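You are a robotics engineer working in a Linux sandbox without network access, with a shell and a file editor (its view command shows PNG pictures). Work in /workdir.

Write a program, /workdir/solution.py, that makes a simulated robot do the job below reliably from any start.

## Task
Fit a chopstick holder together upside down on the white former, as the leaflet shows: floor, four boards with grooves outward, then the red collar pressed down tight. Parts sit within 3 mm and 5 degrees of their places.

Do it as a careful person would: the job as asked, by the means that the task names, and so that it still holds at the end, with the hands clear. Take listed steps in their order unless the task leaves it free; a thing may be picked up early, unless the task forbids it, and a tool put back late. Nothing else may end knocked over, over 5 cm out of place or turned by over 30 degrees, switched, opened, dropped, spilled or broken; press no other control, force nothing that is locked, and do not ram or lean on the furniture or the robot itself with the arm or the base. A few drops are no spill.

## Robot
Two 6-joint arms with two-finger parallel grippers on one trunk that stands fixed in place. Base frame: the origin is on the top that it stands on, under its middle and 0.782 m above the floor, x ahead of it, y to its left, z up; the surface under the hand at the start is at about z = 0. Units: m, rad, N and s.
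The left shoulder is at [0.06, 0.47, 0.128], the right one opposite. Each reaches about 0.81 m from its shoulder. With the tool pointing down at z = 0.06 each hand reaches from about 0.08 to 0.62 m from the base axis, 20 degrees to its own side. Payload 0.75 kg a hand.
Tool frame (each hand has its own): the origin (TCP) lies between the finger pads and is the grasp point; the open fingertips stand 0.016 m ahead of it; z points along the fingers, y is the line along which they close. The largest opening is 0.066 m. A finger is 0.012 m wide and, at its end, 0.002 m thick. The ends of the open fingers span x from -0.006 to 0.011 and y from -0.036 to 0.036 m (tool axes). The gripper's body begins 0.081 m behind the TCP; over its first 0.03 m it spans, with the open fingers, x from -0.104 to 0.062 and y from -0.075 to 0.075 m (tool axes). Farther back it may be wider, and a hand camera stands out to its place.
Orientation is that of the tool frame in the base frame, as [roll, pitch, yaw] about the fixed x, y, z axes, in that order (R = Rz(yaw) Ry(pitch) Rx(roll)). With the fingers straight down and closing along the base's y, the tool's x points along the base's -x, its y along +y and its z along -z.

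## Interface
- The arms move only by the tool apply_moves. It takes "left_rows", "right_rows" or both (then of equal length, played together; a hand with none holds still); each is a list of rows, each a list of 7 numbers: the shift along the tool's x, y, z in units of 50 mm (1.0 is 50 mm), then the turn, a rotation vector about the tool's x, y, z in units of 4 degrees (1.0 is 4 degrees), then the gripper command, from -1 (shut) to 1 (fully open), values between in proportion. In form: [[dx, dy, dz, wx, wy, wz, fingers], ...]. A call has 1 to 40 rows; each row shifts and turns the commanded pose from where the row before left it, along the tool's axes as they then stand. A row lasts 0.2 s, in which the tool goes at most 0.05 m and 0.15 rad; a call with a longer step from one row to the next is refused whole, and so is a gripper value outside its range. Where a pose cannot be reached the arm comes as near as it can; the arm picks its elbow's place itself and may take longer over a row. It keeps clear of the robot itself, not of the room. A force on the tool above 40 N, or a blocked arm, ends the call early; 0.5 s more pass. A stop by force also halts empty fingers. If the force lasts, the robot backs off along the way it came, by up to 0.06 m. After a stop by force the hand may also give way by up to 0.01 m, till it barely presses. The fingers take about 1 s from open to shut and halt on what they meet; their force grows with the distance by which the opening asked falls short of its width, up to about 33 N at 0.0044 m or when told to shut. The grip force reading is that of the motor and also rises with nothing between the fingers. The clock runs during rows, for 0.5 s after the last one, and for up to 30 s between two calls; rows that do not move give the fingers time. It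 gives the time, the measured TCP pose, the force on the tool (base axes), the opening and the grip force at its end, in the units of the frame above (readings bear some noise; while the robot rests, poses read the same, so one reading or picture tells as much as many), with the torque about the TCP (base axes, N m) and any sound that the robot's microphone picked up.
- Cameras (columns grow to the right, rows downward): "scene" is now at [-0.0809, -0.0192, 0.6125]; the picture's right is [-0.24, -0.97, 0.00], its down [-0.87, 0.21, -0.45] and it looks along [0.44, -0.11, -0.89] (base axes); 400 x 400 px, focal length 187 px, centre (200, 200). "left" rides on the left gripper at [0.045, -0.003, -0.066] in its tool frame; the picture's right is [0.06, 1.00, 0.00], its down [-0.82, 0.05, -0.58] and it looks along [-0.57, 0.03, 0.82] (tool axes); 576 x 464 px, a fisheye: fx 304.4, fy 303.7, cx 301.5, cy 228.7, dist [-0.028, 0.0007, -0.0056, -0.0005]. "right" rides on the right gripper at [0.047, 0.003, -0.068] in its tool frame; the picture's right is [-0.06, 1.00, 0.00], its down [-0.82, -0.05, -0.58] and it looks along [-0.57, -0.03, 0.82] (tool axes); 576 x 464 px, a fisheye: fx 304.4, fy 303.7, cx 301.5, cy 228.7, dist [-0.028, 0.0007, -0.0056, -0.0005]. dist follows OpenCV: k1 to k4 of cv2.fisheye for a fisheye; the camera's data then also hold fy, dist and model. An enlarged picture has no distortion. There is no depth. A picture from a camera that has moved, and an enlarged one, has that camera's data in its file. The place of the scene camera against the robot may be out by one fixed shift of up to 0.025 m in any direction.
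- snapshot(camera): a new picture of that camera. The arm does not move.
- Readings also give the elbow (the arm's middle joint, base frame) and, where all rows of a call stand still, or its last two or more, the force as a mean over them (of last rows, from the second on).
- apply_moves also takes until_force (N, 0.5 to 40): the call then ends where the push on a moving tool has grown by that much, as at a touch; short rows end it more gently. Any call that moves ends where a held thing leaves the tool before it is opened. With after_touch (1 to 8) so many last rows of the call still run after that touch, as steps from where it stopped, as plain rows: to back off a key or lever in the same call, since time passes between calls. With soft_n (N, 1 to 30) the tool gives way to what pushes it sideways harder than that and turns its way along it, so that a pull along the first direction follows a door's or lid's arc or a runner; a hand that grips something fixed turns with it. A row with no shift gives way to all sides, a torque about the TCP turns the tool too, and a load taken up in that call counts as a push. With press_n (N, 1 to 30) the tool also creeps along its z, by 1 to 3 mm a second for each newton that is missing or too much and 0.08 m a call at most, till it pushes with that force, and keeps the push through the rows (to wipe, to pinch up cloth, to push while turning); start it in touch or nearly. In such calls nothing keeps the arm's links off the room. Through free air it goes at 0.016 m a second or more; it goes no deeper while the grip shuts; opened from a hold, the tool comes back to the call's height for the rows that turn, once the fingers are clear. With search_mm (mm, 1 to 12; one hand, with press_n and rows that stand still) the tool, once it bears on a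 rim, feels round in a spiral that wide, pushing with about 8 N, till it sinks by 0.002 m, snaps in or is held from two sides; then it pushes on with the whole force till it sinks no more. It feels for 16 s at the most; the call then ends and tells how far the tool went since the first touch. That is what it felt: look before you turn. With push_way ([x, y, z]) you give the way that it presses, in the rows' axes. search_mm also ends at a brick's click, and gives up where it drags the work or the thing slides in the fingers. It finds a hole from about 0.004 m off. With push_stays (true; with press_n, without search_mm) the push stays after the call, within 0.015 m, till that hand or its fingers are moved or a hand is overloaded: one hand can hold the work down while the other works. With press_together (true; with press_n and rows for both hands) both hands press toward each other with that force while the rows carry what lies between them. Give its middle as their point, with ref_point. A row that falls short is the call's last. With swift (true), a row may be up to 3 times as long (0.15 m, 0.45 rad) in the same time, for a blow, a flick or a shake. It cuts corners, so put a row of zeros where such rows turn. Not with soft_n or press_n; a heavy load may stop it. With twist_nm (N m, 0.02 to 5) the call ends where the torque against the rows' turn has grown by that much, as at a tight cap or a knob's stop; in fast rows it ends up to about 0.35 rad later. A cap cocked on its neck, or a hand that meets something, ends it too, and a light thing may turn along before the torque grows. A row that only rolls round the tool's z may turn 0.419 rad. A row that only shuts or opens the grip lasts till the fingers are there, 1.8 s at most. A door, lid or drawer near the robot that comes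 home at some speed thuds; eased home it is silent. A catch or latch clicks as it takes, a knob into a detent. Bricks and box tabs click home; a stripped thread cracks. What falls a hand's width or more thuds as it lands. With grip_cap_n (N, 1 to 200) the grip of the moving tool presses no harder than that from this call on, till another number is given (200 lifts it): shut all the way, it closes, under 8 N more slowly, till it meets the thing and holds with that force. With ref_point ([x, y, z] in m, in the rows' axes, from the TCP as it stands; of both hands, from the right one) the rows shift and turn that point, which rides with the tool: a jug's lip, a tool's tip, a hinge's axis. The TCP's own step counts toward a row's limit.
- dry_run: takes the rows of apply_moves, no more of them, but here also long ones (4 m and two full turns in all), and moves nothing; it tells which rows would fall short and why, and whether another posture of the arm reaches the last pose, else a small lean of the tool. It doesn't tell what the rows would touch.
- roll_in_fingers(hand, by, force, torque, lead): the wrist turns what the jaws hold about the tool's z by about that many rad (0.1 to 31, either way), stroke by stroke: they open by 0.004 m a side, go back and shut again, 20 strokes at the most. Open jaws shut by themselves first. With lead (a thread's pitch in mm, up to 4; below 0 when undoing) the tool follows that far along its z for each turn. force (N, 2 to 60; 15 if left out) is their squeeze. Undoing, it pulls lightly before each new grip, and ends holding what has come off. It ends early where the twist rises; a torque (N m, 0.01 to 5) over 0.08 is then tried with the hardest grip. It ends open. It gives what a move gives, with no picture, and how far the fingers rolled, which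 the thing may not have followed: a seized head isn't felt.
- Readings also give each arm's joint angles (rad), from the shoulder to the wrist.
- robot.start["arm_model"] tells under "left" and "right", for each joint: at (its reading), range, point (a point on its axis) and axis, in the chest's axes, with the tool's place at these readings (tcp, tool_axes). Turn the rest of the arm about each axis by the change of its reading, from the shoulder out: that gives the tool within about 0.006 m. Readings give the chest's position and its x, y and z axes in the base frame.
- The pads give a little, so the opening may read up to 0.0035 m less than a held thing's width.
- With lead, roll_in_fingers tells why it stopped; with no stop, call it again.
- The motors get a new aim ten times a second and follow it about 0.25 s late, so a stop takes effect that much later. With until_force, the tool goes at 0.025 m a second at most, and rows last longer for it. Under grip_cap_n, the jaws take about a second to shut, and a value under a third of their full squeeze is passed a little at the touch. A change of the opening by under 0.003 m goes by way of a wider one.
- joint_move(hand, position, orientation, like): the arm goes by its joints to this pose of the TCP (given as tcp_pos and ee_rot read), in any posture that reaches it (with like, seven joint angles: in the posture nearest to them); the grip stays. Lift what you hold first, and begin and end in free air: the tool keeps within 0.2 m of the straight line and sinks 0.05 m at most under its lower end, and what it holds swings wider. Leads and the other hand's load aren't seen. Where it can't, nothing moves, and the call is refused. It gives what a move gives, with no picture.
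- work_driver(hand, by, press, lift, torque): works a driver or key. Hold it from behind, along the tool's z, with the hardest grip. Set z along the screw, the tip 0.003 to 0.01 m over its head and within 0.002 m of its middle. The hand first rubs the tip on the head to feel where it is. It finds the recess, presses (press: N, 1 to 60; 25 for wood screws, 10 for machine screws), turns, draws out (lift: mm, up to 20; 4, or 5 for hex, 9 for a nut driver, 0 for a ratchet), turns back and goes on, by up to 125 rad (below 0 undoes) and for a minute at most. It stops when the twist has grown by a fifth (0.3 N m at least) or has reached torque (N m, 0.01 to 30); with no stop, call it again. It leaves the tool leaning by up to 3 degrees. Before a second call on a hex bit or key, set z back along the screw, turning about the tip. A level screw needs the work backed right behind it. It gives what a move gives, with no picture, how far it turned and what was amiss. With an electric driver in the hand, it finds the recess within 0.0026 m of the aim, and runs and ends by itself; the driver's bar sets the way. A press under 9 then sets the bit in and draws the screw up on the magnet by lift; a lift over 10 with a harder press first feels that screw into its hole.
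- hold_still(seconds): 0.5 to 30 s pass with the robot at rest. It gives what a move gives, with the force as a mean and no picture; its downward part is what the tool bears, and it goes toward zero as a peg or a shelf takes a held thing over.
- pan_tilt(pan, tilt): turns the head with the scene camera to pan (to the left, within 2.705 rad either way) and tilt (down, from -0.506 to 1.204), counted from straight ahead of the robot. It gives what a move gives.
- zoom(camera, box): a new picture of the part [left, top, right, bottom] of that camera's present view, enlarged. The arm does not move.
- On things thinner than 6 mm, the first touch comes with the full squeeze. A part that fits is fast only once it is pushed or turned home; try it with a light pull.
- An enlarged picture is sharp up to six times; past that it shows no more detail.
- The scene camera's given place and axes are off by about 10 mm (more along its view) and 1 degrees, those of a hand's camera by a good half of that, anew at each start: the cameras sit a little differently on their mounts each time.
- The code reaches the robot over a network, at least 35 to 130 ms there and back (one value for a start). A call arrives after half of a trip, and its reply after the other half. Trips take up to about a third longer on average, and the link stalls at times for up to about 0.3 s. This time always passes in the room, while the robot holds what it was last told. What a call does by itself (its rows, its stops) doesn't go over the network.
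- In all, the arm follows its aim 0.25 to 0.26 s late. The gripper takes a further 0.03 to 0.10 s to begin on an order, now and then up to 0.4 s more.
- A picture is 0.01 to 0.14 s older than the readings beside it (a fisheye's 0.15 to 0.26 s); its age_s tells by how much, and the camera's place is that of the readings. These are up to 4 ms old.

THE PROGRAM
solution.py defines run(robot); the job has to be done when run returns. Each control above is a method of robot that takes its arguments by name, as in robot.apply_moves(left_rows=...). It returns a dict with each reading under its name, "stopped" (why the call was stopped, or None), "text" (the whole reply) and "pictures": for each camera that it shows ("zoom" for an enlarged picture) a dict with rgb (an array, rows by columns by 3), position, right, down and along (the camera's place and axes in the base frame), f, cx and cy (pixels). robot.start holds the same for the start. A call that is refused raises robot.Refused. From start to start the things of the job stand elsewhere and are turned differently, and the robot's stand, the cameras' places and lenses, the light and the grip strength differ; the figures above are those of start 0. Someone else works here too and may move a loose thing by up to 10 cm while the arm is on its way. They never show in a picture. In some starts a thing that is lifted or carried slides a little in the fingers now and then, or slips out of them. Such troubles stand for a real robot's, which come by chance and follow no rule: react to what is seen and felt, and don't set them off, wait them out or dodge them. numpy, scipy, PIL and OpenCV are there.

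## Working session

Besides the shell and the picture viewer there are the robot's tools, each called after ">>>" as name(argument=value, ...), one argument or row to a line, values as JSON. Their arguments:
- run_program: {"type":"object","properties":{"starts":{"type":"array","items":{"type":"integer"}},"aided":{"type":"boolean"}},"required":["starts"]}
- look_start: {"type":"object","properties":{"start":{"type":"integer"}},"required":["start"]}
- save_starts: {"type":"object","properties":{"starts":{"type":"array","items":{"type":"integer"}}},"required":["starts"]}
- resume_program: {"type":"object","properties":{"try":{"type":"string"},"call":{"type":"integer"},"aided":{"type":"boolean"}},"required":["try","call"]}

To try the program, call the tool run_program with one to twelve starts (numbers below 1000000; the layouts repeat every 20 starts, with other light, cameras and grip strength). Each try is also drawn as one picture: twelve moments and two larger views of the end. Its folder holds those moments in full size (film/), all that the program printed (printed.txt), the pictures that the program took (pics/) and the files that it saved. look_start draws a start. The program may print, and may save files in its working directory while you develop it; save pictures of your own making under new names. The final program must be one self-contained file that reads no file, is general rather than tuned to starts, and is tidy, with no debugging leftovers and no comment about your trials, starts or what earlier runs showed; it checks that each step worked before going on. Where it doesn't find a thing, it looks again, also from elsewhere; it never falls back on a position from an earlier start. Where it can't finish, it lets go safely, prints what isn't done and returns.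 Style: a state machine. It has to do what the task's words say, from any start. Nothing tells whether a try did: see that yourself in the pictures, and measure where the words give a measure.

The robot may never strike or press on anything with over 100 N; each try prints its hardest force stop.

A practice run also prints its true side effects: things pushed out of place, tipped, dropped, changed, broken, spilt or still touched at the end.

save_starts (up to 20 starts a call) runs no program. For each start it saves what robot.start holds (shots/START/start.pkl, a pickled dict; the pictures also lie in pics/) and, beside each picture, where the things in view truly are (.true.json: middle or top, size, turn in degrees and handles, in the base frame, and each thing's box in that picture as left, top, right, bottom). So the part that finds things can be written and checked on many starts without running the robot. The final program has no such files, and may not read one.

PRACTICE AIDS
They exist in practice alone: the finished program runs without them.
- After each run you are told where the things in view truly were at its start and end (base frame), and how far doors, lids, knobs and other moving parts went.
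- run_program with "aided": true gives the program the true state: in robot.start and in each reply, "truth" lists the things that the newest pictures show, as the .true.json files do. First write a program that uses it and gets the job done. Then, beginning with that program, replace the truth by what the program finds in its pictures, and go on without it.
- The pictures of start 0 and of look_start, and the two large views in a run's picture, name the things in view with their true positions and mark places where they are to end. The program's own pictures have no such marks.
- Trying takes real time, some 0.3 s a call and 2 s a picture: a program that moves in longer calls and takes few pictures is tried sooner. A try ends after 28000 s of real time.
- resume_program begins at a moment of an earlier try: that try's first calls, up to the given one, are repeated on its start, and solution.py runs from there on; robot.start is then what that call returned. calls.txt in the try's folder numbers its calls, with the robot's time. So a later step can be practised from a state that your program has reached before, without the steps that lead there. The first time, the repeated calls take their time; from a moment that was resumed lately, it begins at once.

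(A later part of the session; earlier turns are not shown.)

View /tmp/m.png

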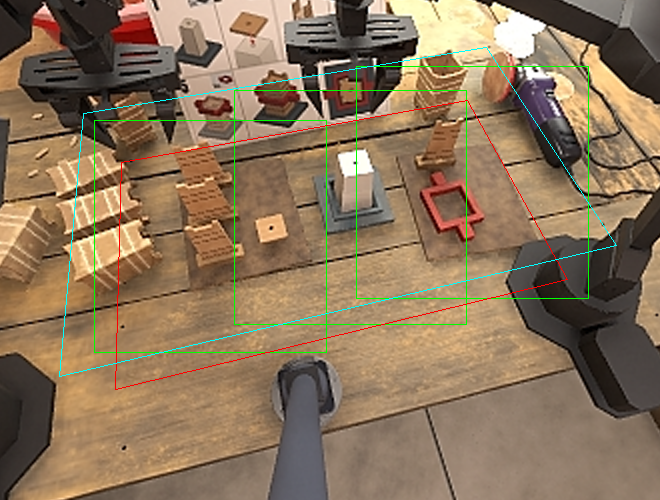

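```bash
cd /workdir; ls; wc -l src/*
```

```text
__pycache__
dev
pics
runs
shots
solution.py
src
start0
tools
   86 src/10_math.py
  366 src/30_vision.py
  123 src/40_shapes.py
  348 src/50_arm.py
  122 src/60_parts.py
  781 src/70_job.py
 1826 total
```

```bash
cd /workdir; cat src/70_job.py | head -420
```

```text
# ---------------------------------------------------------------- the job

PARKED = {"left": shift(0.27, 0.40, 0.27) @ DOWN, "right": shift(0.30, -0.50, 0.27) @ DOWN}
BENCH_SPOTS = [(0.29, y, 0.03) for y in (0.13, -0.13, -0.37)]
SEARCH_SPOTS = [np.array([x, y]) for y in (-0.07, -0.25, -0.42, 0.1, 0.26) for x in (0.42, 0.24)]
CALIBRATION_VIEWS = {  # distance from the former; yaw, lean and side lean of the tool in degrees
    "right": [(0.13, 0, 0, 0), (0.11, 90, 10, 0), (0.11, 180, 0, 0), (0.13, 0, 30, 0), (0.13, 0, 0, 35),
              (0.11, -90, 0, 0)],
    "left": [(0.20, -70, 45, 0), (0.23, -90, 55, 0), (0.22, 0, 10, -50), (0.25, 135, -62, 0)]}
HAND_OVER_STAGES = [shift(x, y, z) @ turn("z", yaw * DEG) for z in (0.055, 0.1, 0.15)
                    for yaw in (140, 165, 115, 90) for x, y in ((0.21, 0), (0.21, -0.04), (0.25, 0))]
REVIEW_EYES = [(0, 0, 0.268), (-0.02, -0.03, 0.26)]
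MOST_TROUBLES = 20
MOST_STATES = 200
PRESS_FORCES = (4, 4.5, 6, 8, 11, 15, 20, 28)


class State(Enum):
    CALIBRATE = auto()
    SURVEY = auto()
    PICK = auto()
    PUSH_FREE = auto()
    HAND_OVER = auto()
    PLACE_FLOOR = auto()
    PLACE_BOARD = auto()
    PLACE_COLLAR = auto()
    REVIEW = auto()
    LEAN_BOARD = auto()
    GAUGE_COLLAR = auto()
    PRESS_COLLAR = auto()
    RECOVER = auto()
    FINISH = auto()


class Job:
    """Each state is the method of its name, which returns the next state or raises Trouble."""

    def __init__(self, robot):
        self.rig = Rig(robot)
        self.left, self.right = self.arms = [self.rig.arms[hand] for hand in HANDS]
        self.faults = (Trouble, robot.Refused)
        self.steps = leaflet_steps()
        self.floor, *self.boards, self.collar = self.steps
        self.former = self.former_seen = None
        self.calibrated = set()
        self.loose, self.racks, self.failed, self.doubted = [], [], [], []
        self.first_views = self.last_views = None
        self.dropped, self.lost_at = False, SEARCH_SPOTS[0]
        self.retries = 0

    def run(self):
        state, troubles = State.CALIBRATE, 0
        for _ in range(MOST_STATES):
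            if state is State.FINISH or troubles > MOST_TROUBLES:
                break
            try:
                state = getattr(self, state.name.lower())()
            except self.faults as trouble:
                print(f"Trouble in {state.name}: {trouble}")
                state, troubles = State.RECOVER, troubles + getattr(trouble, "weight", 1)
        self.finish()

    # ------------------------------------------------------------ what is known

    @property
    def step(self):
        """The first place on the former that is still empty."""
        return next((step for step in self.steps if step.seen is None), None)

    def other(self, arm):
        return self.left if arm is self.right else self.right

    def found(self, kind):
        return [part for part in self.loose if part.kind is kind]

    def assembly(self, former=None, but=None):
        """The former and the parts on it, as (shape, pose)."""
        former = self.former if former is None else former
        return [(FORMER, former)] + [(step.kind.shape, former @ step.seen) for step in self.steps
                                     if step.seen is not None and step is not but]

    def obstacles(self, but=None):
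        return (self.assembly() + [(RACK, T) for T in self.racks]
                + [(part.kind.shape, part.pose) for part in self.loose if part is not but])

    # ------------------------------------------------------------ looking

    def park(self, *arms):
        for arm in arms:
            if arm.off(PARKED[arm.name], HAND.points) > 0.03:
                arm.travel(PARKED[arm.name])

    def hand_view(self, arm, points, margin=0.1):
        return self.rig.mask_fingers(self.rig.look(arm.name, points, margin))

    def view_from(self, arm, eye, points):
        """A picture of the points from this place, between the open fingers; None if out of reach."""
        way = (eye - points.mean(0)) / norm(eye - points.mean(0))
        camera = shift(*eye) @ turn("y", np.arctan2(way[0], way[2])) @ turn("x", -np.arcsin(way[1]))
        tool = turn("y", 20 * DEG) @ DOWN @ shift(*-self.rig.calibration.mount(arm.name)[:3, 3])
        goals = [camera @ turn("z", yaw_of(self.former) + k * np.pi / 2) @ tool for k in range(4)]
        goals = [goal for goal in goals if arm.reaches(goal) and apart(arm.raised(goal), goal) < 5 * MM
                 and HAND.gap(goal, self.rig.body) > 55 * MM]
        if not goals:
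            return None
        self.park(self.other(arm))
        arm.fingers = WIDEST
        arm.travel(min(goals, key=lambda goal: abs(arm.joints_for(goal) - arm.joints)[5]))
        return self.hand_view(arm, points, 0.03)

    def close_view(self, spot, way):
        """A picture of a place on the bench from this direction, by the nearer hand that can take it."""
        eye = spot + way * (0.265 - spot[2]) / way[2]
        views = (self.view_from(arm, eye, spot + square(115, 0)) for arm in self.arms[::1 if spot[1] > 0 else -1])
        return next(filter(None, views), None)

    def find_former(self):
        self.park(*self.arms)
        for spot in sorted(BENCH_SPOTS, key=lambda spot: abs(spot[1] - BENCH_SPOTS[1][1])):
            view = self.rig.look("scene", spot, 0.31)
            for T in view.scan(FORMER, np.eye(4), np.arange(-45, 45, 10) * DEG):
                parts = self.assembly(T)[1:]
                fit = view.find(FORMER, T, spread(6, [1, 1, 6]), parts)
                if fit.support > 0.75:
                    view = self.rig.look("scene", apply(fit.pose, FORMER.points), 0.02)
                    fit = view.find(FORMER, fit.pose, spread(4, 1.5), parts)
                    if self.former is None or apart(fit.pose, self.former) > 4 * MM:
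                        self.former = shift(*fit.pose[:2, 3]) @ turn("z", yaw_of(fit.pose))
                    return fit
        raise Trouble("the former is not to be seen")

    def looks_like(self, kind, fit):
        """Whether the colours inside the outline suit this kind of part."""
        if kind is COLLAR_KIND:
            red, green, _ = np.median(fit.view.colours(apply(fit.pose, square(39, 18))), axis=0)
            return red > 1.55 * green
        if kind is FLOOR_KIND:
            face = fit.view.colours(apply(fit.pose, np.r_[circle(9, 5), circle(17, 5)])).mean(1)
            hole = fit.view.colours(apply(fit.pose, circle(2, 5))).mean(1)
            tone = np.median(face)
            return np.mean(np.abs(face - tone) < 0.15 * tone) > 0.8 and np.abs(hole - tone).max() > 0.2 * tone
        red, green, blue = fit.view.colours(apply(fit.pose, block([0], (-15, 0, 15), (48, 66, 84, 100)))).T
        return np.mean((red > 1.55 * blue) & (green > 1.15 * blue)) > 0.6

    def right_way_round(self, kind, fit):
        """The fitted pose with its z up or, for a board, the grooves on the side where the picture has them."""
        T, half_turn = fit.pose, turn("z", np.pi)
        if not kind.is_board:
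            return T if T[2, 2] > 0 else T @ shift(z=2 * kind.shape.middle[2]) @ turn("x", np.pi)
        if apply(inv(T), fit.view.pose[:3, 3])[0] < 0:
            T = T @ half_turn
        return T if fit.view.shows_lines(kind.shape, T, self.assembly()) else T @ half_turn

    def is_taken(self, shape, T):
        """Whether something known is in the way of a part with this pose."""
        middle = apply(T, shape.middle)
        return any(norm(apply(P, other.middle) - middle) < (8 if COLLAR in (shape, other) else 20) * MM
                   for other, P in self.obstacles() if other not in (FORMER, RACK))

    def is_scenery(self, shape, T):
        """Whether something was dropped, but the head sees this place as it was at first."""
        points = apply(T, shape.middle + 0.8 * (shape.points[::5] - shape.middle))
        unchanged = np.zeros(len(points), bool)
        for first, last in zip(self.first_views, self.last_views):
            change = np.abs(np.log(first.colours(points) / last.colours(points))).max(1)
            unchanged |= first.free(first.project(points)) & (change < 0.08)
        for other, P in self.obstacles():
            unchanged &= ~other.hides(apply(inv(P), points), (inv(P) @ self.last_views[0].pose)[:3, 3])
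        return self.dropped and unchanged.mean() > 0.8

    def note(self, kind, fit):
        """Keep a fit as a loose part if it is good and no other kind of board suits the picture better."""
        rival = {NARROW: WIDE, WIDE: NARROW}.get(kind.shape)
        if fit.support < 0.72 or self.is_taken(kind.shape, fit.pose) or not self.looks_like(kind, fit):
            return False
        if rival and fit.view.find(rival, fit.pose, spread(5, 3), self.obstacles()).support > fit.support:
            return False
        T = self.right_way_round(kind, fit)
        odd = tilt_of(T) > 8 * DEG or abs(T[2, 3] - kind.rest[2, 3]) > 10 * MM
        self.loose.append(Loose(kind, T, odd))
        if kind.is_board and not odd and apart(T, self.former) > 0.08:
            self.racks = [P for P in self.racks if apart(P, T) > 0.02] + [T]
        return True

    def search_trays(self, kind, view):
        """Note the parts of this kind that the head's picture shows resting in the usual way."""
        shape = kind.shape
        sigma = spread([5, 5, 2], [4, 4, 7] if kind is COLLAR_KIND else [1, 1, 7])
        yaws = np.arange(0, 360 / kind.symmetry, 9 if kind is COLLAR_KIND else 15) * DEG
        fits = [view.find(shape, T, sigma) for T in view.scan(shape, kind.rest, yaws, 6)
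                if not self.is_taken(shape, T)]
        for fit in sorted(fits, key=lambda fit: -fit.support):
            if (fit.support > 0.62 and not self.is_taken(shape, fit.pose) and self.looks_like(kind, fit)
                    and not any(apart(fit.pose, T) < 0.02 for T in self.doubted)):
                close = self.rig.look("scene", apply(fit.pose, shape.points), 0.03)
                self.note(kind, close.find(shape, fit.pose, spread(2, 2), self.obstacles()))

    def likely_fits(self, kind, views):
        """Where these pictures may show such a part, in any posture, likeliest first."""
        shape, rated = kind.shape, []
        guesses = [(worth, T, view) for view in views for worth, T in view.sweep(shape)]
        for worth, T, view in sorted(guesses, key=lambda guess: -guess[0])[:50]:
            fit = view.find(shape, T, spread(6, 9), self.obstacles())
            if (fit.shown > 0.3 and fit.support > 0.6 and self.looks_like(kind, fit)
                    and not self.is_taken(shape, fit.pose) and not self.is_scenery(shape, fit.pose)):
                rated.append((worth * fit.support ** 2, fit))
        return [fit for _, fit in sorted(rated, key=lambda entry: -entry[0])]

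    def confirm(self, kind, fits):
        """Note the part if a second picture, from another side, agrees with the first on one of these fits."""
        shape, first, others = kind.shape, fits[0].view, self.obstacles()
        spot, face = apply(fits[0].pose, shape.middle), fits[0].pose[:3, shape.thin_axis]
        toward_first = (first.pose[:3, 3] - spot) / norm(first.pose[:3, 3] - spot)
        face = face * np.sign(face @ toward_first)
        ways = [way / norm(way) for way in np.array([[0, 0, 2], [-1, 0, 2], [0, 1, 2], [0, -1, 2], [1, 0, 2]])]
        ways = sorted((way for way in ways if way @ toward_first < np.cos(17 * DEG)), key=lambda way: -way @ face)
        for view in islice(filter(None, (self.close_view(spot, way) for way in ways)), 2):
            seconds = [view.find(shape, fit.pose, spread(9, 8), others) for fit in fits[:8]]
            for fit in sorted(seconds, key=lambda fit: -fit.support):
                again = first.find(shape, fit.pose, spread(2.5, 1), others)
                rests = (-6 * MM < apply(fit.pose, shape.points)[:, 2].min() < 30 * MM
                         or abs(shape.gap(fit.pose, self.assembly())) < 4 * MM)
                if rests and min(fit.shown, again.shown) > 0.25 and again.support > 0.62 and self.note(kind, fit):
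                    return True
        return False

    def search_bench(self, kind):
        """Look for a part in any posture: where the head sees new edges, then from above all over."""
        for view, first in zip(self.last_views, self.first_views):
            if self.dropped:
                view.ignore_edges_of(first)
        spots = sorted(SEARCH_SPOTS + [self.lost_at], key=lambda spot: norm(spot - self.lost_at))
        from_above = filter(None, (self.close_view(np.r_[spot, 0.02], np.array([0, 0, 1])) for spot in spots))
        for views in chain([self.last_views], ([view] for view in from_above)):
            fits = self.likely_fits(kind, views)
            for _ in views:
                middles = [apply(fit.pose, kind.shape.middle) for fit in fits]
                near = [fit for fit, middle in zip(fits, middles) if norm(middle - middles[0]) < 0.05]
                if near and self.confirm(kind, near):
                    return
                fits = [fit for fit in fits if fit not in near]

    def sight(self, arm, shape, T, sigma, others):
        fit = self.hand_view(arm, apply(T, shape.points)).find(shape, T, sigma, others)
        if fit.support < 0.62:
            raise Trouble("the part is not where it was")
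        return fit

    def measure_load(self, arm, view=None):
        """See how the part sits in the fingers now."""
        load = arm.load
        view = view or self.hand_view(arm, apply(arm.load_pose, load.shape.points))
        tool, pinch = self.rig.tool_in(view), apply(inv(load.in_hand), FINGERTIP)
        fits = [view.find(load.shape, tool @ load.in_hand, sigma, self.assembly(), pinch)
                for sigma in (spread(1, 1.5), spread([4, 1, 4], [3, 7, 3]))]
        fit = fits[1] if fits[1].support > fits[0].support + 0.03 else fits[0]
        if fit.support < 0.7:
            fit = best([fit] + [view.find(load.shape, shift(z=-slide * MM) @ tool @ load.in_hand,
                                          spread([6, 1.5, 6], [5, 12, 5]), self.assembly(), pinch)
                                for slide in (0, 12, 24, 36)])
        if fit.support < 0.55:
            raise Trouble("the part is not where it was in the fingers")
        load.in_hand = inv(tool) @ fit.pose

    def locate(self, arm):
        """The former as this hand sees it now; the load is measured in the same picture."""
        points = np.r_[apply(arm.load_pose, arm.load.shape.points),
                       apply(self.former, np.r_[square(47, 22), square(25, 114)])]
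        view = self.hand_view(arm, points, 0.05)
        self.measure_load(arm, view)
        fit = view.find(FORMER, self.former, spread(1.5, [0.3, 0.3, 0.6]),
                        self.assembly()[1:] + [(arm.load.shape, arm.load_pose)])
        if not fit.information.any():
            return self.former_seen
        if fit.support < 0.5:
            raise Trouble("the former is not where it was")
        self.former_seen = fit.pose
        return fit.pose

    # ------------------------------------------------------------ gripping and setting down

    def has_room(self, arm, opening, tools, others, gap):
        """Whether the hand reaches these poses and keeps clear of the bench and the others there."""
        return (arm.reaches(*tools) and apply(tools[0], np.concatenate(HAND.pieces[2:]))[:, 2].min() > 0.02
                and all(hand_shape(opening).gap(tool, others + self.rig.body) > gap for tool in tools))

    def exchange(self, kind, held, others):
        """Where and how the other hand could take over a board that is held like this, or None."""
        for hold in kind.holds:
            if hold.hand == held.hand or HAND.gap(held.tool, [(HAND, hold.tool)]) < 3 * MM:
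                continue
            if not (hold.can_place or hold.hand == "left" and self.exchange(kind, hold, others)):
                continue
            for stage in HAND_OVER_STAGES:
                T = stage @ turn("z", np.pi * (hold if hold.hand == "left" else held).behind)
                if kind.shape.gap(T, others) > 15 * MM and all(
                        self.has_room(self.rig.arms[h.hand], h.opening, [T @ h.tool, shift(z=0.04) @ T @ h.tool],
                                      others, 5 * MM) for h in (hold, held)):
                    return T, hold
        return None

    def ways_to_take(self, part):
        """The grips that an arm can get on the part without touching anything else, best first."""
        kind, others = part.kind, self.obstacles(part)
        poses = [part.pose @ turn("z", 2 * np.pi * k / kind.symmetry) for k in range(kind.symmetry)]
        poses.sort(key=lambda T: abs(wrap(yaw_of(T) + 110 * DEG)))
        lowest = apply(part.pose, np.concatenate(kind.shape.pieces))[:, 2].min()
        for hold, T in ((hold, T) for hold in kind.holds for T in poses):
            tool = T @ hold.tool
            if part.odd and apply(tool, finger_shape(0).pieces[0])[:, 2].min() < lowest - 2 * MM:
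                continue
            if (tool[2, 2] < -0.35 and abs(tool[2, 1]) < 0.6
                    and self.has_room(self.rig.arms[hold.hand], hold.opening,
                                      [shift(z=z) @ tool for z in (0, 0.015, 0.03, 0.05)], others, -0.5 * MM)
                    and (hold.can_place or self.exchange(kind, hold, others))):
                yield hold, T

    def ways_to_push(self, part):
        """Pushes along the part's own axes as (merit, arm, first and last pose); tipping it is best."""
        shape, others = part.kind.shape, self.obstacles(part)
        points, middle = apply(part.pose, shape.points), apply(part.pose, shape.middle)
        height = max(points[:, 2].min() + 2 * MM, middle[2] + 0.15 * np.ptp(points[:, 2]) - 2 * MM)
        for axis, side, arm in product(range(3), (1, -1), self.arms):
            way = side * part.pose[:3, axis] * (1, 1, 0)
            if norm(way) < 0.6:
                continue
            way /= norm(way)
            back = ((points[points[:, 2] > height - 3 * MM] - middle) @ way).min() - 15 * MM
            merit = (min(shape.gap(shift(*way * 0.035) @ part.pose, others), 0.03)
                     + 0.04 * (axis == shape.thin_axis))
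            for yaw in np.arctan2(way[1], way[0]) + np.arange(4) * np.pi / 2:
                tools = [shift(*middle[:2] + way[:2] * s, height) @ turn("z", yaw) @ fingers_at((0, 0, 0), 0)
                         for s in (back, back + 0.04)]
                if self.has_room(arm, 0, tools, others, 1 * MM):
                    yield merit, arm, *tools

    @staticmethod
    def stand_off(part, hold):
        """The shift from the grip to where the fingertips are just clear of the part."""
        tool = part.pose @ hold.tool
        depth = apply(part.pose, part.kind.shape.points)[:, 2].max() - apply(tool, FINGERTIP)[2]
        if part.odd:
            return shift(*-tool[:3, 2] * (np.clip(depth, 0, 0.015) + 0.008))
        return shift(z=np.clip(depth, 0, 0.05) + 0.008)

    def hover(self, arm, part, hold, others):
        """Go above the grip and look at the part from there; false if it is the other way round."""
        arm.fingers = hold.opening
        arm.travel(shift(z=0.037) @ self.stand_off(part, hold) @ part.pose @ hold.tool)
        fit = self.sight(arm, part.kind.shape, part.pose, spread(7, 6 if part.odd else [2.5, 2.5, 4]), others)
        part.pose = self.right_way_round(part.kind, fit)
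        return alike(part.pose, fit.pose)

    def take(self, arm, part, hold, others):
        """Come down on the part by sight and grip it."""
        shape, T, stand_off = part.kind.shape, part.pose, self.stand_off(part, hold)
        for _ in range(3):
            goal = stand_off @ T @ hold.tool
            arm.move(shift(z=max(0, arm.pose[2, 3] - goal[2, 3])) @ goal, goal, step=12 * MM)
            arm.settle(goal)
            T = self.sight(arm, shape, T, spread(2, 1.5), others).pose
            if arm.off(stand_off @ T @ hold.tool, [FINGERTIP]) < 2 * MM:
                break
        arm.move(T @ hold.tool, step=6 * MM)
        arm.settle(T @ hold.tool, tries=4)
        T = self.sight(arm, shape, T, spread(2, 1.5), others).pose
        if apart(arm.pose, T @ hold.tool) > 3.5 * MM:
            raise Trouble("the fingers did not get round the part")
        in_hand = inv(arm.pose) @ T
        arm.grip(0)
        if not -4.5 * MM < arm.opening - hold.width < 2.5 * MM:
            arm.grip(hold.opening)
            raise Trouble("the fingers did not shut on the part")
        arm.load = Load(shape, hold, in_hand, T)

    @staticmethod
    def let_go(arm):
        arm.grip(arm.load.hold.opening)
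        arm.load = None
        arm.rise(0.03, 8 * MM)

    def withdraw(self, arm):
        """Open the hand and take it away from a board that the other one holds."""
        arm.load = None
        arm.grip(WIDEST)
        arm.move(arm.pose @ shift(z=-0.05), step=10 * MM)
        arm.move(shift(y=0.08 if arm is self.left else -0.08, z=0.04) @ arm.pose)
        self.park(arm)

    def transport(self, arm, T):
        """Carry an upright load straight to a pose where the way is free, else over the top."""
        load, goal, others = arm.load, arm.holding(T), self.obstacles()
        way = arm.line(arm.pose, goal, 0.02)
        if tilt_of(arm.load_pose) < 20 * DEG and all(
                min(HAND.gap(P, others), load.shape.gap(P @ load.in_hand, others)) > 10 * MM for P in way):
            arm.take_aim()
            arm.move(*way)
        else:
            arm.travel(goal)

    def align(self, arm, place, points):
        """Bring the load to a place in the former's frame by sight; returns the former as last seen."""
        former = self.locate(arm)
        for allowed in (0.9, 1.1, 1.4, 1.8, 2.2):
            arm.bring(former @ place, points)
            former = self.locate(arm)
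            if arm.off(arm.holding(former @ place), apply(arm.load.in_hand, points)) < allowed * MM:
                return former
        raise Trouble("the part would not line up with its place")

    def set_upright(self, arm, place):
        """Stand the board on the former's plate and let go once it is seen to be down and plumb."""
        miss = np.ones(6)
        for slack in (1, 1, 1.3, 1.6, 2):
            if miss[2] > 3 * MM:
                former = self.align(arm, place @ shift(0.5 * MM, 0, 0.014), BOARD_ENDS)
            else:
                arm.bring(former @ place @ shift(z=0.004), BOARD_ENDS)
```

```bash
cd /workdir; cat src/70_job.py | tail -n +421
```

```text
            arm.carry(former @ place @ shift(-0.3 * MM, 0, -1.5 * MM), step=2 * MM)
            former = self.locate(arm)
            miss = to_twist(inv(former @ place) @ arm.load_pose)
            if (np.abs(miss) < slack * spread([2, 1.2, 1.5], [1, 0.9, 2])).all():
                seen = inv(former) @ arm.load_pose
                self.let_go(arm)
                return seen
        raise Trouble("the board would not stand")

    def next_for_load(self, arm):
        if not arm.load.hold.can_place:
            return State.HAND_OVER
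        return {FLOOR: State.PLACE_FLOOR, COLLAR: State.PLACE_COLLAR}.get(arm.load.shape, State.PLACE_BOARD)

    # ------------------------------------------------------------ the states

    def calibrate(self):
        rig, calibration = self.rig, self.rig.calibration
        fit = self.find_former()
        if not self.calibrated:
            calibration.set_former(self.former)
            rig.learn("former", fit)
        for arm in (arm for arm in (self.right, self.left) if arm not in self.calibrated):
            count = 0
            for distance, yaw, lean, side in CALIBRATION_VIEWS[arm.name]:
                goal = arm.raised(shift(*apply(self.former, (0, 0, 0.08))) @ turn("z", yaw * DEG)
                                  @ turn("x", side * DEG) @ turn("y", -lean * DEG) @ DOWN
                                  @ shift(0.04, 0, -distance))
                if not arm.reaches(goal):
                    continue
                arm.travel(goal)
                fingers = finger_shape(arm.opening)
                view = rig.look(arm.name, np.r_[apply(self.former, FORMER.points),
                                                apply(goal, fingers.points)], 0.12)
                if count < 2:
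                    fit = view.find(fingers, rig.tool_in(view), spread(7, 1))
                    if fit.support > 0.75:
                        rig.learn("fingers", fit)
                rig.mask_fingers(view)
                guesses = view.scan(FORMER, np.eye(4), yaw_of(self.former) + np.arange(-12, 13, 6) * DEG, 2)
                fit = best(view.find(FORMER, T, spread(7, [3, 3, 4])) for T in guesses + [self.former])
                if fit.support > 0.75:
                    rig.learn("former", fit)
                    self.former, count = calibration.former, count + 1
            if count < 2:
                raise Trouble(f"the {arm.name} hand's camera does not see the former")
            self.calibrated.add(arm)
            self.park(arm)
        return State.SURVEY

    def survey(self):
        """Find the loose parts; if one that is needed next is missing, look for it from near by."""
        needed = [step.kind for step in self.steps if step.seen is None]
        self.park(*self.arms)
        self.last_views = [self.rig.look("scene", spot, 0.31) for spot in BENCH_SPOTS]
        self.first_views = self.first_views or self.last_views
        self.loose = []
        for kind, view in product(dict.fromkeys(needed), self.last_views):
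            if len(self.found(kind)) < needed.count(kind):
                self.search_trays(kind, view)
        if len(self.found(needed[0])) < needed.count(needed[0]):
            self.search_bench(needed[0])
        if not self.found(needed[0]):
            self.doubted, self.dropped = [], False
            raise Trouble(f"the {self.step.name} is not to be seen", weight=5)
        return State.PICK

    def pick(self):
        parts = self.found(self.step.kind)
        if not parts:
            return State.SURVEY
        parts = [part for part in parts if part.odd] or parts
        ways = [(part, *way) for part in parts for way in islice(self.ways_to_take(part), 1 + len(self.failed))]
        if not ways or parts[0].odd and len(self.failed) > 2:
            return State.PUSH_FREE

        def rank(way):
            part, hold, T = way
            failures = sum(alike(T @ hold.tool, tool) for tool in self.failed) // (1 if part.odd else 2)
            return failures, part.kind.holds.index(hold), T[0, 3]

        part, hold, T = min(ways, key=rank)
        arm, others = self.rig.arms[hold.hand], self.obstacles(part)
        self.failed.append(T @ hold.tool)
        self.park(self.other(arm))
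        part.pose = T
        self.doubted.append(T)
        as_expected = self.hover(arm, part, hold, others)
        self.doubted = []
        if not as_expected:
            return State.PICK
        self.take(arm, part, hold, others)
        self.loose.remove(part)
        self.failed, self.retries = [], 0
        arm.rise(0.045, 8 * MM)
        self.measure_load(arm)
        return self.next_for_load(arm)

    def push_free(self):
        """Tip or slide a part that no hand can grip toward open space, with shut fingertips."""
        part = max(self.found(self.step.kind), key=lambda part: part.odd)
        push = max(self.ways_to_push(part), key=lambda push: push[0], default=None)
        if not push:
            raise Trouble(f"no hand can get at the {self.step.name}", weight=4)
        _, arm, begin, end = push
        self.failed = []
        self.park(self.other(arm))
        arm.grip(0.5 * MM)
        arm.travel(shift(z=0.025) @ begin)
        arm.settle(shift(z=0.025) @ begin)
        arm.move(begin, end, step=4 * MM)
        raise Trouble(f"the {self.step.name} could not be gripped and was pushed aside")

    def hand_over(self):
        """Pass a board that cannot be placed as it is held to the other hand."""
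        giver, taker = self.arms if self.left.load else self.arms[::-1]
        kind = self.step.kind
        for _ in range(3):
            held = replace(giver.load.hold, tool=inv(giver.load.in_hand))
            stage, hold = self.exchange(kind, held, self.obstacles()) or (None, None)
            if not hold and held.can_place:
                return State.PLACE_BOARD
            if not hold:
                self.put_down(giver)
                raise Trouble("there is no room to pass the board on")
            if alike(giver.load_pose, stage) and tilt_of(giver.load_pose) < 3 * DEG:
                break
            self.transport(giver, stage)
            self.measure_load(giver)
        part = Loose(kind, giver.load_pose, taker is self.left)
        others = [(finger_shape(giver.opening), giver.pose)]
        if not self.hover(taker, part, hold, others):
            raise Trouble("the board's grooves are on its other side")
        self.take(taker, part, hold, others)
        self.withdraw(giver)
        self.measure_load(taker)
        if taker is self.left and self.retries:
            self.retries = 0
            return State.REVIEW
        return self.next_for_load(taker)

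    def place_floor(self):
        arm, step = self.right, self.step
        arm.travel(arm.holding(self.former @ shift(z=0.03) @ step.seat))
        former = self.align(arm, shift(z=0.009) @ step.seat, [(0, 0, 0)])
        fingertips = apply(inv(arm.load.in_hand), finger_shape(0).pieces[0])[:, 2].min()
        arm.carry(former @ shift(z=max(0, 0.5 * MM - fingertips)) @ step.seat, step=3 * MM)
        seen = inv(self.locate(arm)) @ arm.load_pose
        if norm(seen[:2, 3]) > 1.8 * MM:
            raise Trouble("the floor's hole is not over the pin")
        self.let_go(arm)
        step.seen = step.seat
        return State.REVIEW

    def place_board(self):
        """Carry the board round the former to its side and stand it in the slot."""
        arm, step = self.right, self.step
        held = inv(self.former) @ arm.load_pose
        begin, end = ((np.arctan2(T[1, 3], T[0, 3]) - np.pi / 4) % (2 * np.pi) + np.pi / 4
                      for T in (held, step.seat))
        begin = np.clip(begin, 80 * DEG, 380 * DEG)
        orbit = [self.former @ beside_former(azimuth, 0.095, 0.05) @ turn("y", -14 * DEG)
                 for azimuth in np.linspace(begin, end, int(abs(begin - end) / 0.22) + 2)]
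        place = beside_former(end, 32.7 * MM) @ turn("y", -0.6 * DEG)
        if norm(held[:2, 3]) > 0.08:
            self.transport(arm, pose(arm.load_pose[:3, :3], orbit[0][:3, 3]))
        arm.carry(pose(arm.load_pose[:3, :3], orbit[0][:3, 3]), *orbit)
        self.measure_load(arm)
        arm.carry(self.former @ place @ shift(0.012, 0, 0.024), step=10 * MM)
        step.seen = self.set_upright(arm, place)
        for board in self.boards:
            board.pushes = 0
        return State.REVIEW

    def place_collar(self):
        """Slide the collar down over the boards; its dipped side first draws in any that stand off."""
        arm, step = self.right, self.collar
        x, y = sum(board.seat[:2, 0] * board.stands_off for board in self.boards)

        def at(offset, z, dip):
            return (shift(x * offset * MM, y * offset * MM, z * MM)
                    @ from_twist(np.array([0, 0, 0, -y, x, 0]) * dip * DEG) @ pose(step.seat[:3, :3]))

        arm.travel(arm.holding(self.former @ at(0, 158, 0)))
        former = self.align(arm, at(6, 148, 9), [(0, 0, 0)])
        arm.bring(former @ at(6, 135, 9), [(0, 0, 0)])
        arm.carry(former @ at(-1.5, 135, 9), former @ at(-1.5, 128, 4), step=2 * MM)
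        for place in (at(-1, 122, 0), at(0, 110, 0), at(0, 85, 0), at(0, 68, 0)):
            arm.carry(former @ place, step=3 * MM)
            former = self.locate(arm)
            seen = inv(former) @ arm.load_pose
            if seen[2, 3] > place[2, 3] + 5 * MM or tilt_of(seen) > 5 * DEG:
                self.put_down(arm)
                raise Trouble("the collar caught on a board")
        arm.carry(former @ shift(z=2 * MM) @ step.seat, step=2 * MM)
        self.let_go(arm)
        step.seen = step.seat
        return State.REVIEW

    def review(self):
        """Look down on the former and see where each part is; that decides what comes next."""
        unseen = [step for step in self.steps if step.seen is not None or step is self.step and self.dropped]
        if self.floor in unseen and self.boards[0] in unseen:
            unseen.remove(self.floor)
        for eye in REVIEW_EYES:
            view = self.view_from(self.right, apply(self.former, eye), apply(self.former, square(58, 130)))
            fit = view and view.find(FORMER, self.former, spread([1.2, 1.2, 0.5], [0.2, 0.2, 0.6]),
                                     self.assembly()[1:])
            if not fit or fit.support < 0.45:
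                raise Trouble("the former is not where it was")
            self.former_seen = fit.pose if apart(fit.pose, self.former) < 4 * MM else self.former
            unseen = [step for step in unseen if not self.sees_in_place(view, step)]
            if not unseen:
                break
        for step in (step for step in unseen if step.seen is not None):
            step.seen, step.pushes, self.lost_at = None, 0, self.former[:2, 3]
        self.dropped = bool(unseen)
        if self.collar.seen is None and self.board_to_lean():
            return State.LEAN_BOARD
        if self.left.load:
            return State.HAND_OVER
        return State.SURVEY if self.dropped else State.PICK if self.step else State.GAUGE_COLLAR

    def sees_in_place(self, view, step):
        """Note the part's pose if the picture shows it in its place, or so that a push gets it there."""
        shape, seat = step.kind.shape, self.former_seen @ step.seat
        others = self.assembly(self.former_seen, but=step)
        if step.kind.is_board:
            fit = best(view.find(shape, seat @ turn("y", lean * DEG), spread([0.4, 1.5, 1], [0.5, 2, 0.7]),
                                 others, (0, 0, 0)) for lean in (0, 3, 9, 15, 21))
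        elif step is self.collar:
            fit = best(view.find(shape, shift(z=z * MM) @ seat, spread([0.7, 0.7, 4], 2), others) for z in (0, 10))
        else:
            fit = view.find(shape, seat, spread([0.8, 0.8, 1.5], 3), others)
        miss = to_twist(inv(seat) @ fit.pose)
        limits = spread([3, 3, 20], 8) if step is self.collar else spread(3, [4, 25 if step.kind.is_board else 4, 4])
        red, _, blue = np.median(view.colours(apply(fit.pose, step.kind.top)), axis=0)
        if fit.support < 0.62 or red < 1.4 * blue or (np.abs(miss) > limits).any():
            return False
        step.seen = step.seat @ from_twist(miss)
        return True

    def board_to_lean(self):
        """A board that stands off, wide ones first; one that keeps standing upright is left to the collar."""
        for board, opposite in zip(self.boards[::-1], (self.boards[k] for k in (2, 3, 0, 1))):
            if board.stands_off and board.pushes < (8 if board.miss[4] > 4.5 * DEG or opposite.stands_off else 3):
                return board
        return None

    def lean_board(self):
        """Push the board against the former with shut fingertips, and leave it slowly."""
        arm, board = self.right, self.board_to_lean()
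        board.pushes += 1

        def at(lean):
            edge = apply(self.former_seen @ board.seat @ turn("y", lean), (BOARD_THICKNESS / 2, 0, 0.109))
            return shift(*edge) @ turn("z", yaw_of(self.former @ board.seat)) @ fingers_at((10.2, 0, -8), 0)

        lean = board.miss[4]
        arm.grip(0.5 * MM)
        arm.travel(at(lean + 5 * DEG))
        arm.settle(at(lean + 5 * DEG), within=1 * MM)
        arm.move(*map(at, np.linspace(lean + 2 * DEG, -0.8 * DEG, 4)), step=1 * MM, rest=2)
        arm.move(at(1.3 * DEG), step=0.25 * MM)
        arm.move(at(5 * DEG), step=0.7 * MM)
        arm.move(shift(z=0.04) @ at(8 * DEG))
        return State.REVIEW

    def gauge_collar(self):
        """Measure the collar's height from the side; it is pressed, harder each time, till it is tight."""
        arm, collar, seen = self.right, self.collar, []
        for azimuth in (250, 290):
            goal = self.former @ turn("z", azimuth * DEG) @ fingers_at((130, 0, 155), 35)
            if not arm.reaches(goal):
                continue
            arm.travel(goal)
            view = self.hand_view(arm, apply(self.former, FORMER.points), 0.03)
            former = view.find(FORMER, self.former, spread(2, [0.4, 0.4, 0.6]), self.assembly()[1:])
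            fit = view.find(COLLAR, former.pose @ collar.seat, spread([0.01, 0.01, 4], 1.5),
                            self.assembly(former.pose, but=collar))
            if min(former.support, fit.support) > 0.6:
                seen.append(to_twist(inv(former.pose @ collar.seat) @ fit.pose))
        if not seen:
            raise Trouble("the collar is not to be seen from the side")
        collar.seen = collar.seat @ from_twist(np.mean(seen, axis=0))
        tight = collar.pushes > 0 and collar.seated and collar.miss[2] < 0.5 * MM
        return State.FINISH if tight or collar.pushes == len(PRESS_FORCES) else State.PRESS_COLLAR

    def press_collar(self):
        """Straddle the boards with the open fingers and press on both sides of the collar at once."""
        arm, collar = self.right, self.collar
        yaw = (270, 180)[collar.pushes % 2] * DEG
        force = PRESS_FORCES[collar.pushes] * (1 if collar.miss[2] > 0.3 * MM else 0.6)
        collar.pushes += 1
        touch = (self.former @ shift(z=collar.seen[2, 3] + COLLAR_HEIGHT) @ turn("z", yaw)
                 @ fingers_at((0, 0, 0), 0))
        arm.travel(shift(z=0.06) @ touch)
        arm.settle(shift(z=0.06) @ touch)
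        arm.move(shift(z=0.007) @ touch, step=6 * MM, rest=8)
        idle = arm.reading("ft_force")[2]
        for _ in range(40):
            arm.send([shift(z=-1 * MM) @ arm.aim], rest=6)
            if arm.reading("ft_force")[2] - idle > force:
                break
        arm.move(shift(z=0.07) @ touch, step=6 * MM)
        return State.REVIEW

    def recover(self):
        """Find out what the hands still hold, get them into free air, and go on from there."""
        for arm in self.arms:
            if arm.load and arm.opening < arm.load.hold.width - 8 * MM:
                self.lost_at = apply(arm.load_pose, arm.load.shape.middle)[:2]
                arm.load, self.dropped = None, True
        self.retries += 1
        for arm, other in (self.arms, self.arms[::-1]):
            if other.load and apart(arm.pose, other.pose) < 0.12:
                self.withdraw(arm)
        for arm in sorted(self.arms, key=lambda arm: -arm.pose[2, 3]):
            if not arm.load:
                self.park(arm)
                arm.grip(WIDEST)
        if len(self.calibrated) < 2:
            return State.CALIBRATE
        for arm in (arm for arm in self.arms if arm.load):
            if self.retries > (4 if self.step.kind.is_board else 2):
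                self.put_down(arm)
                break
            arm.rise(0.03, 5 * MM)
            self.measure_load(arm)
            return State.HAND_OVER if self.step.kind.is_board and self.retries > 1 else self.next_for_load(arm)
        with suppress(Trouble):
            self.find_former()
        self.loose = []
        return State.REVIEW

    def put_down(self, arm):
        """Put the load back where it was taken; a board that was passed over goes on the ledge."""
        load = arm.load
        self.retries = 0
        place = load.origin
        if arm is self.right and load.shape in (NARROW, WIDE) and tilt_of(place) < 30 * DEG:
            place = self.former @ beside_former(-np.pi / 2, 57 * MM)
        arm.travel(arm.holding(shift(z=0.03) @ place))
        arm.bring(shift(z=0.022) @ place, [(0, 0, 0)])
        arm.carry(place, step=4 * MM)
        self.let_go(arm)

    def finish(self):
        for arm in (self.right, self.left):
            for action in (self.put_down, self.let_go, self.park, self.park):
                try:
                    if arm.load or action == self.park:
                        action(arm)
                except self.faults as trouble:
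                    print(f"Trouble while clearing the {arm.name} hand: {trouble}")
        undone = [step.name for step in self.steps if not step.seated]
        print(f"Not in place: {', '.join(undone)}." if undone else "The holder is fitted together.")


def run(robot):
    Job(robot).run()
```

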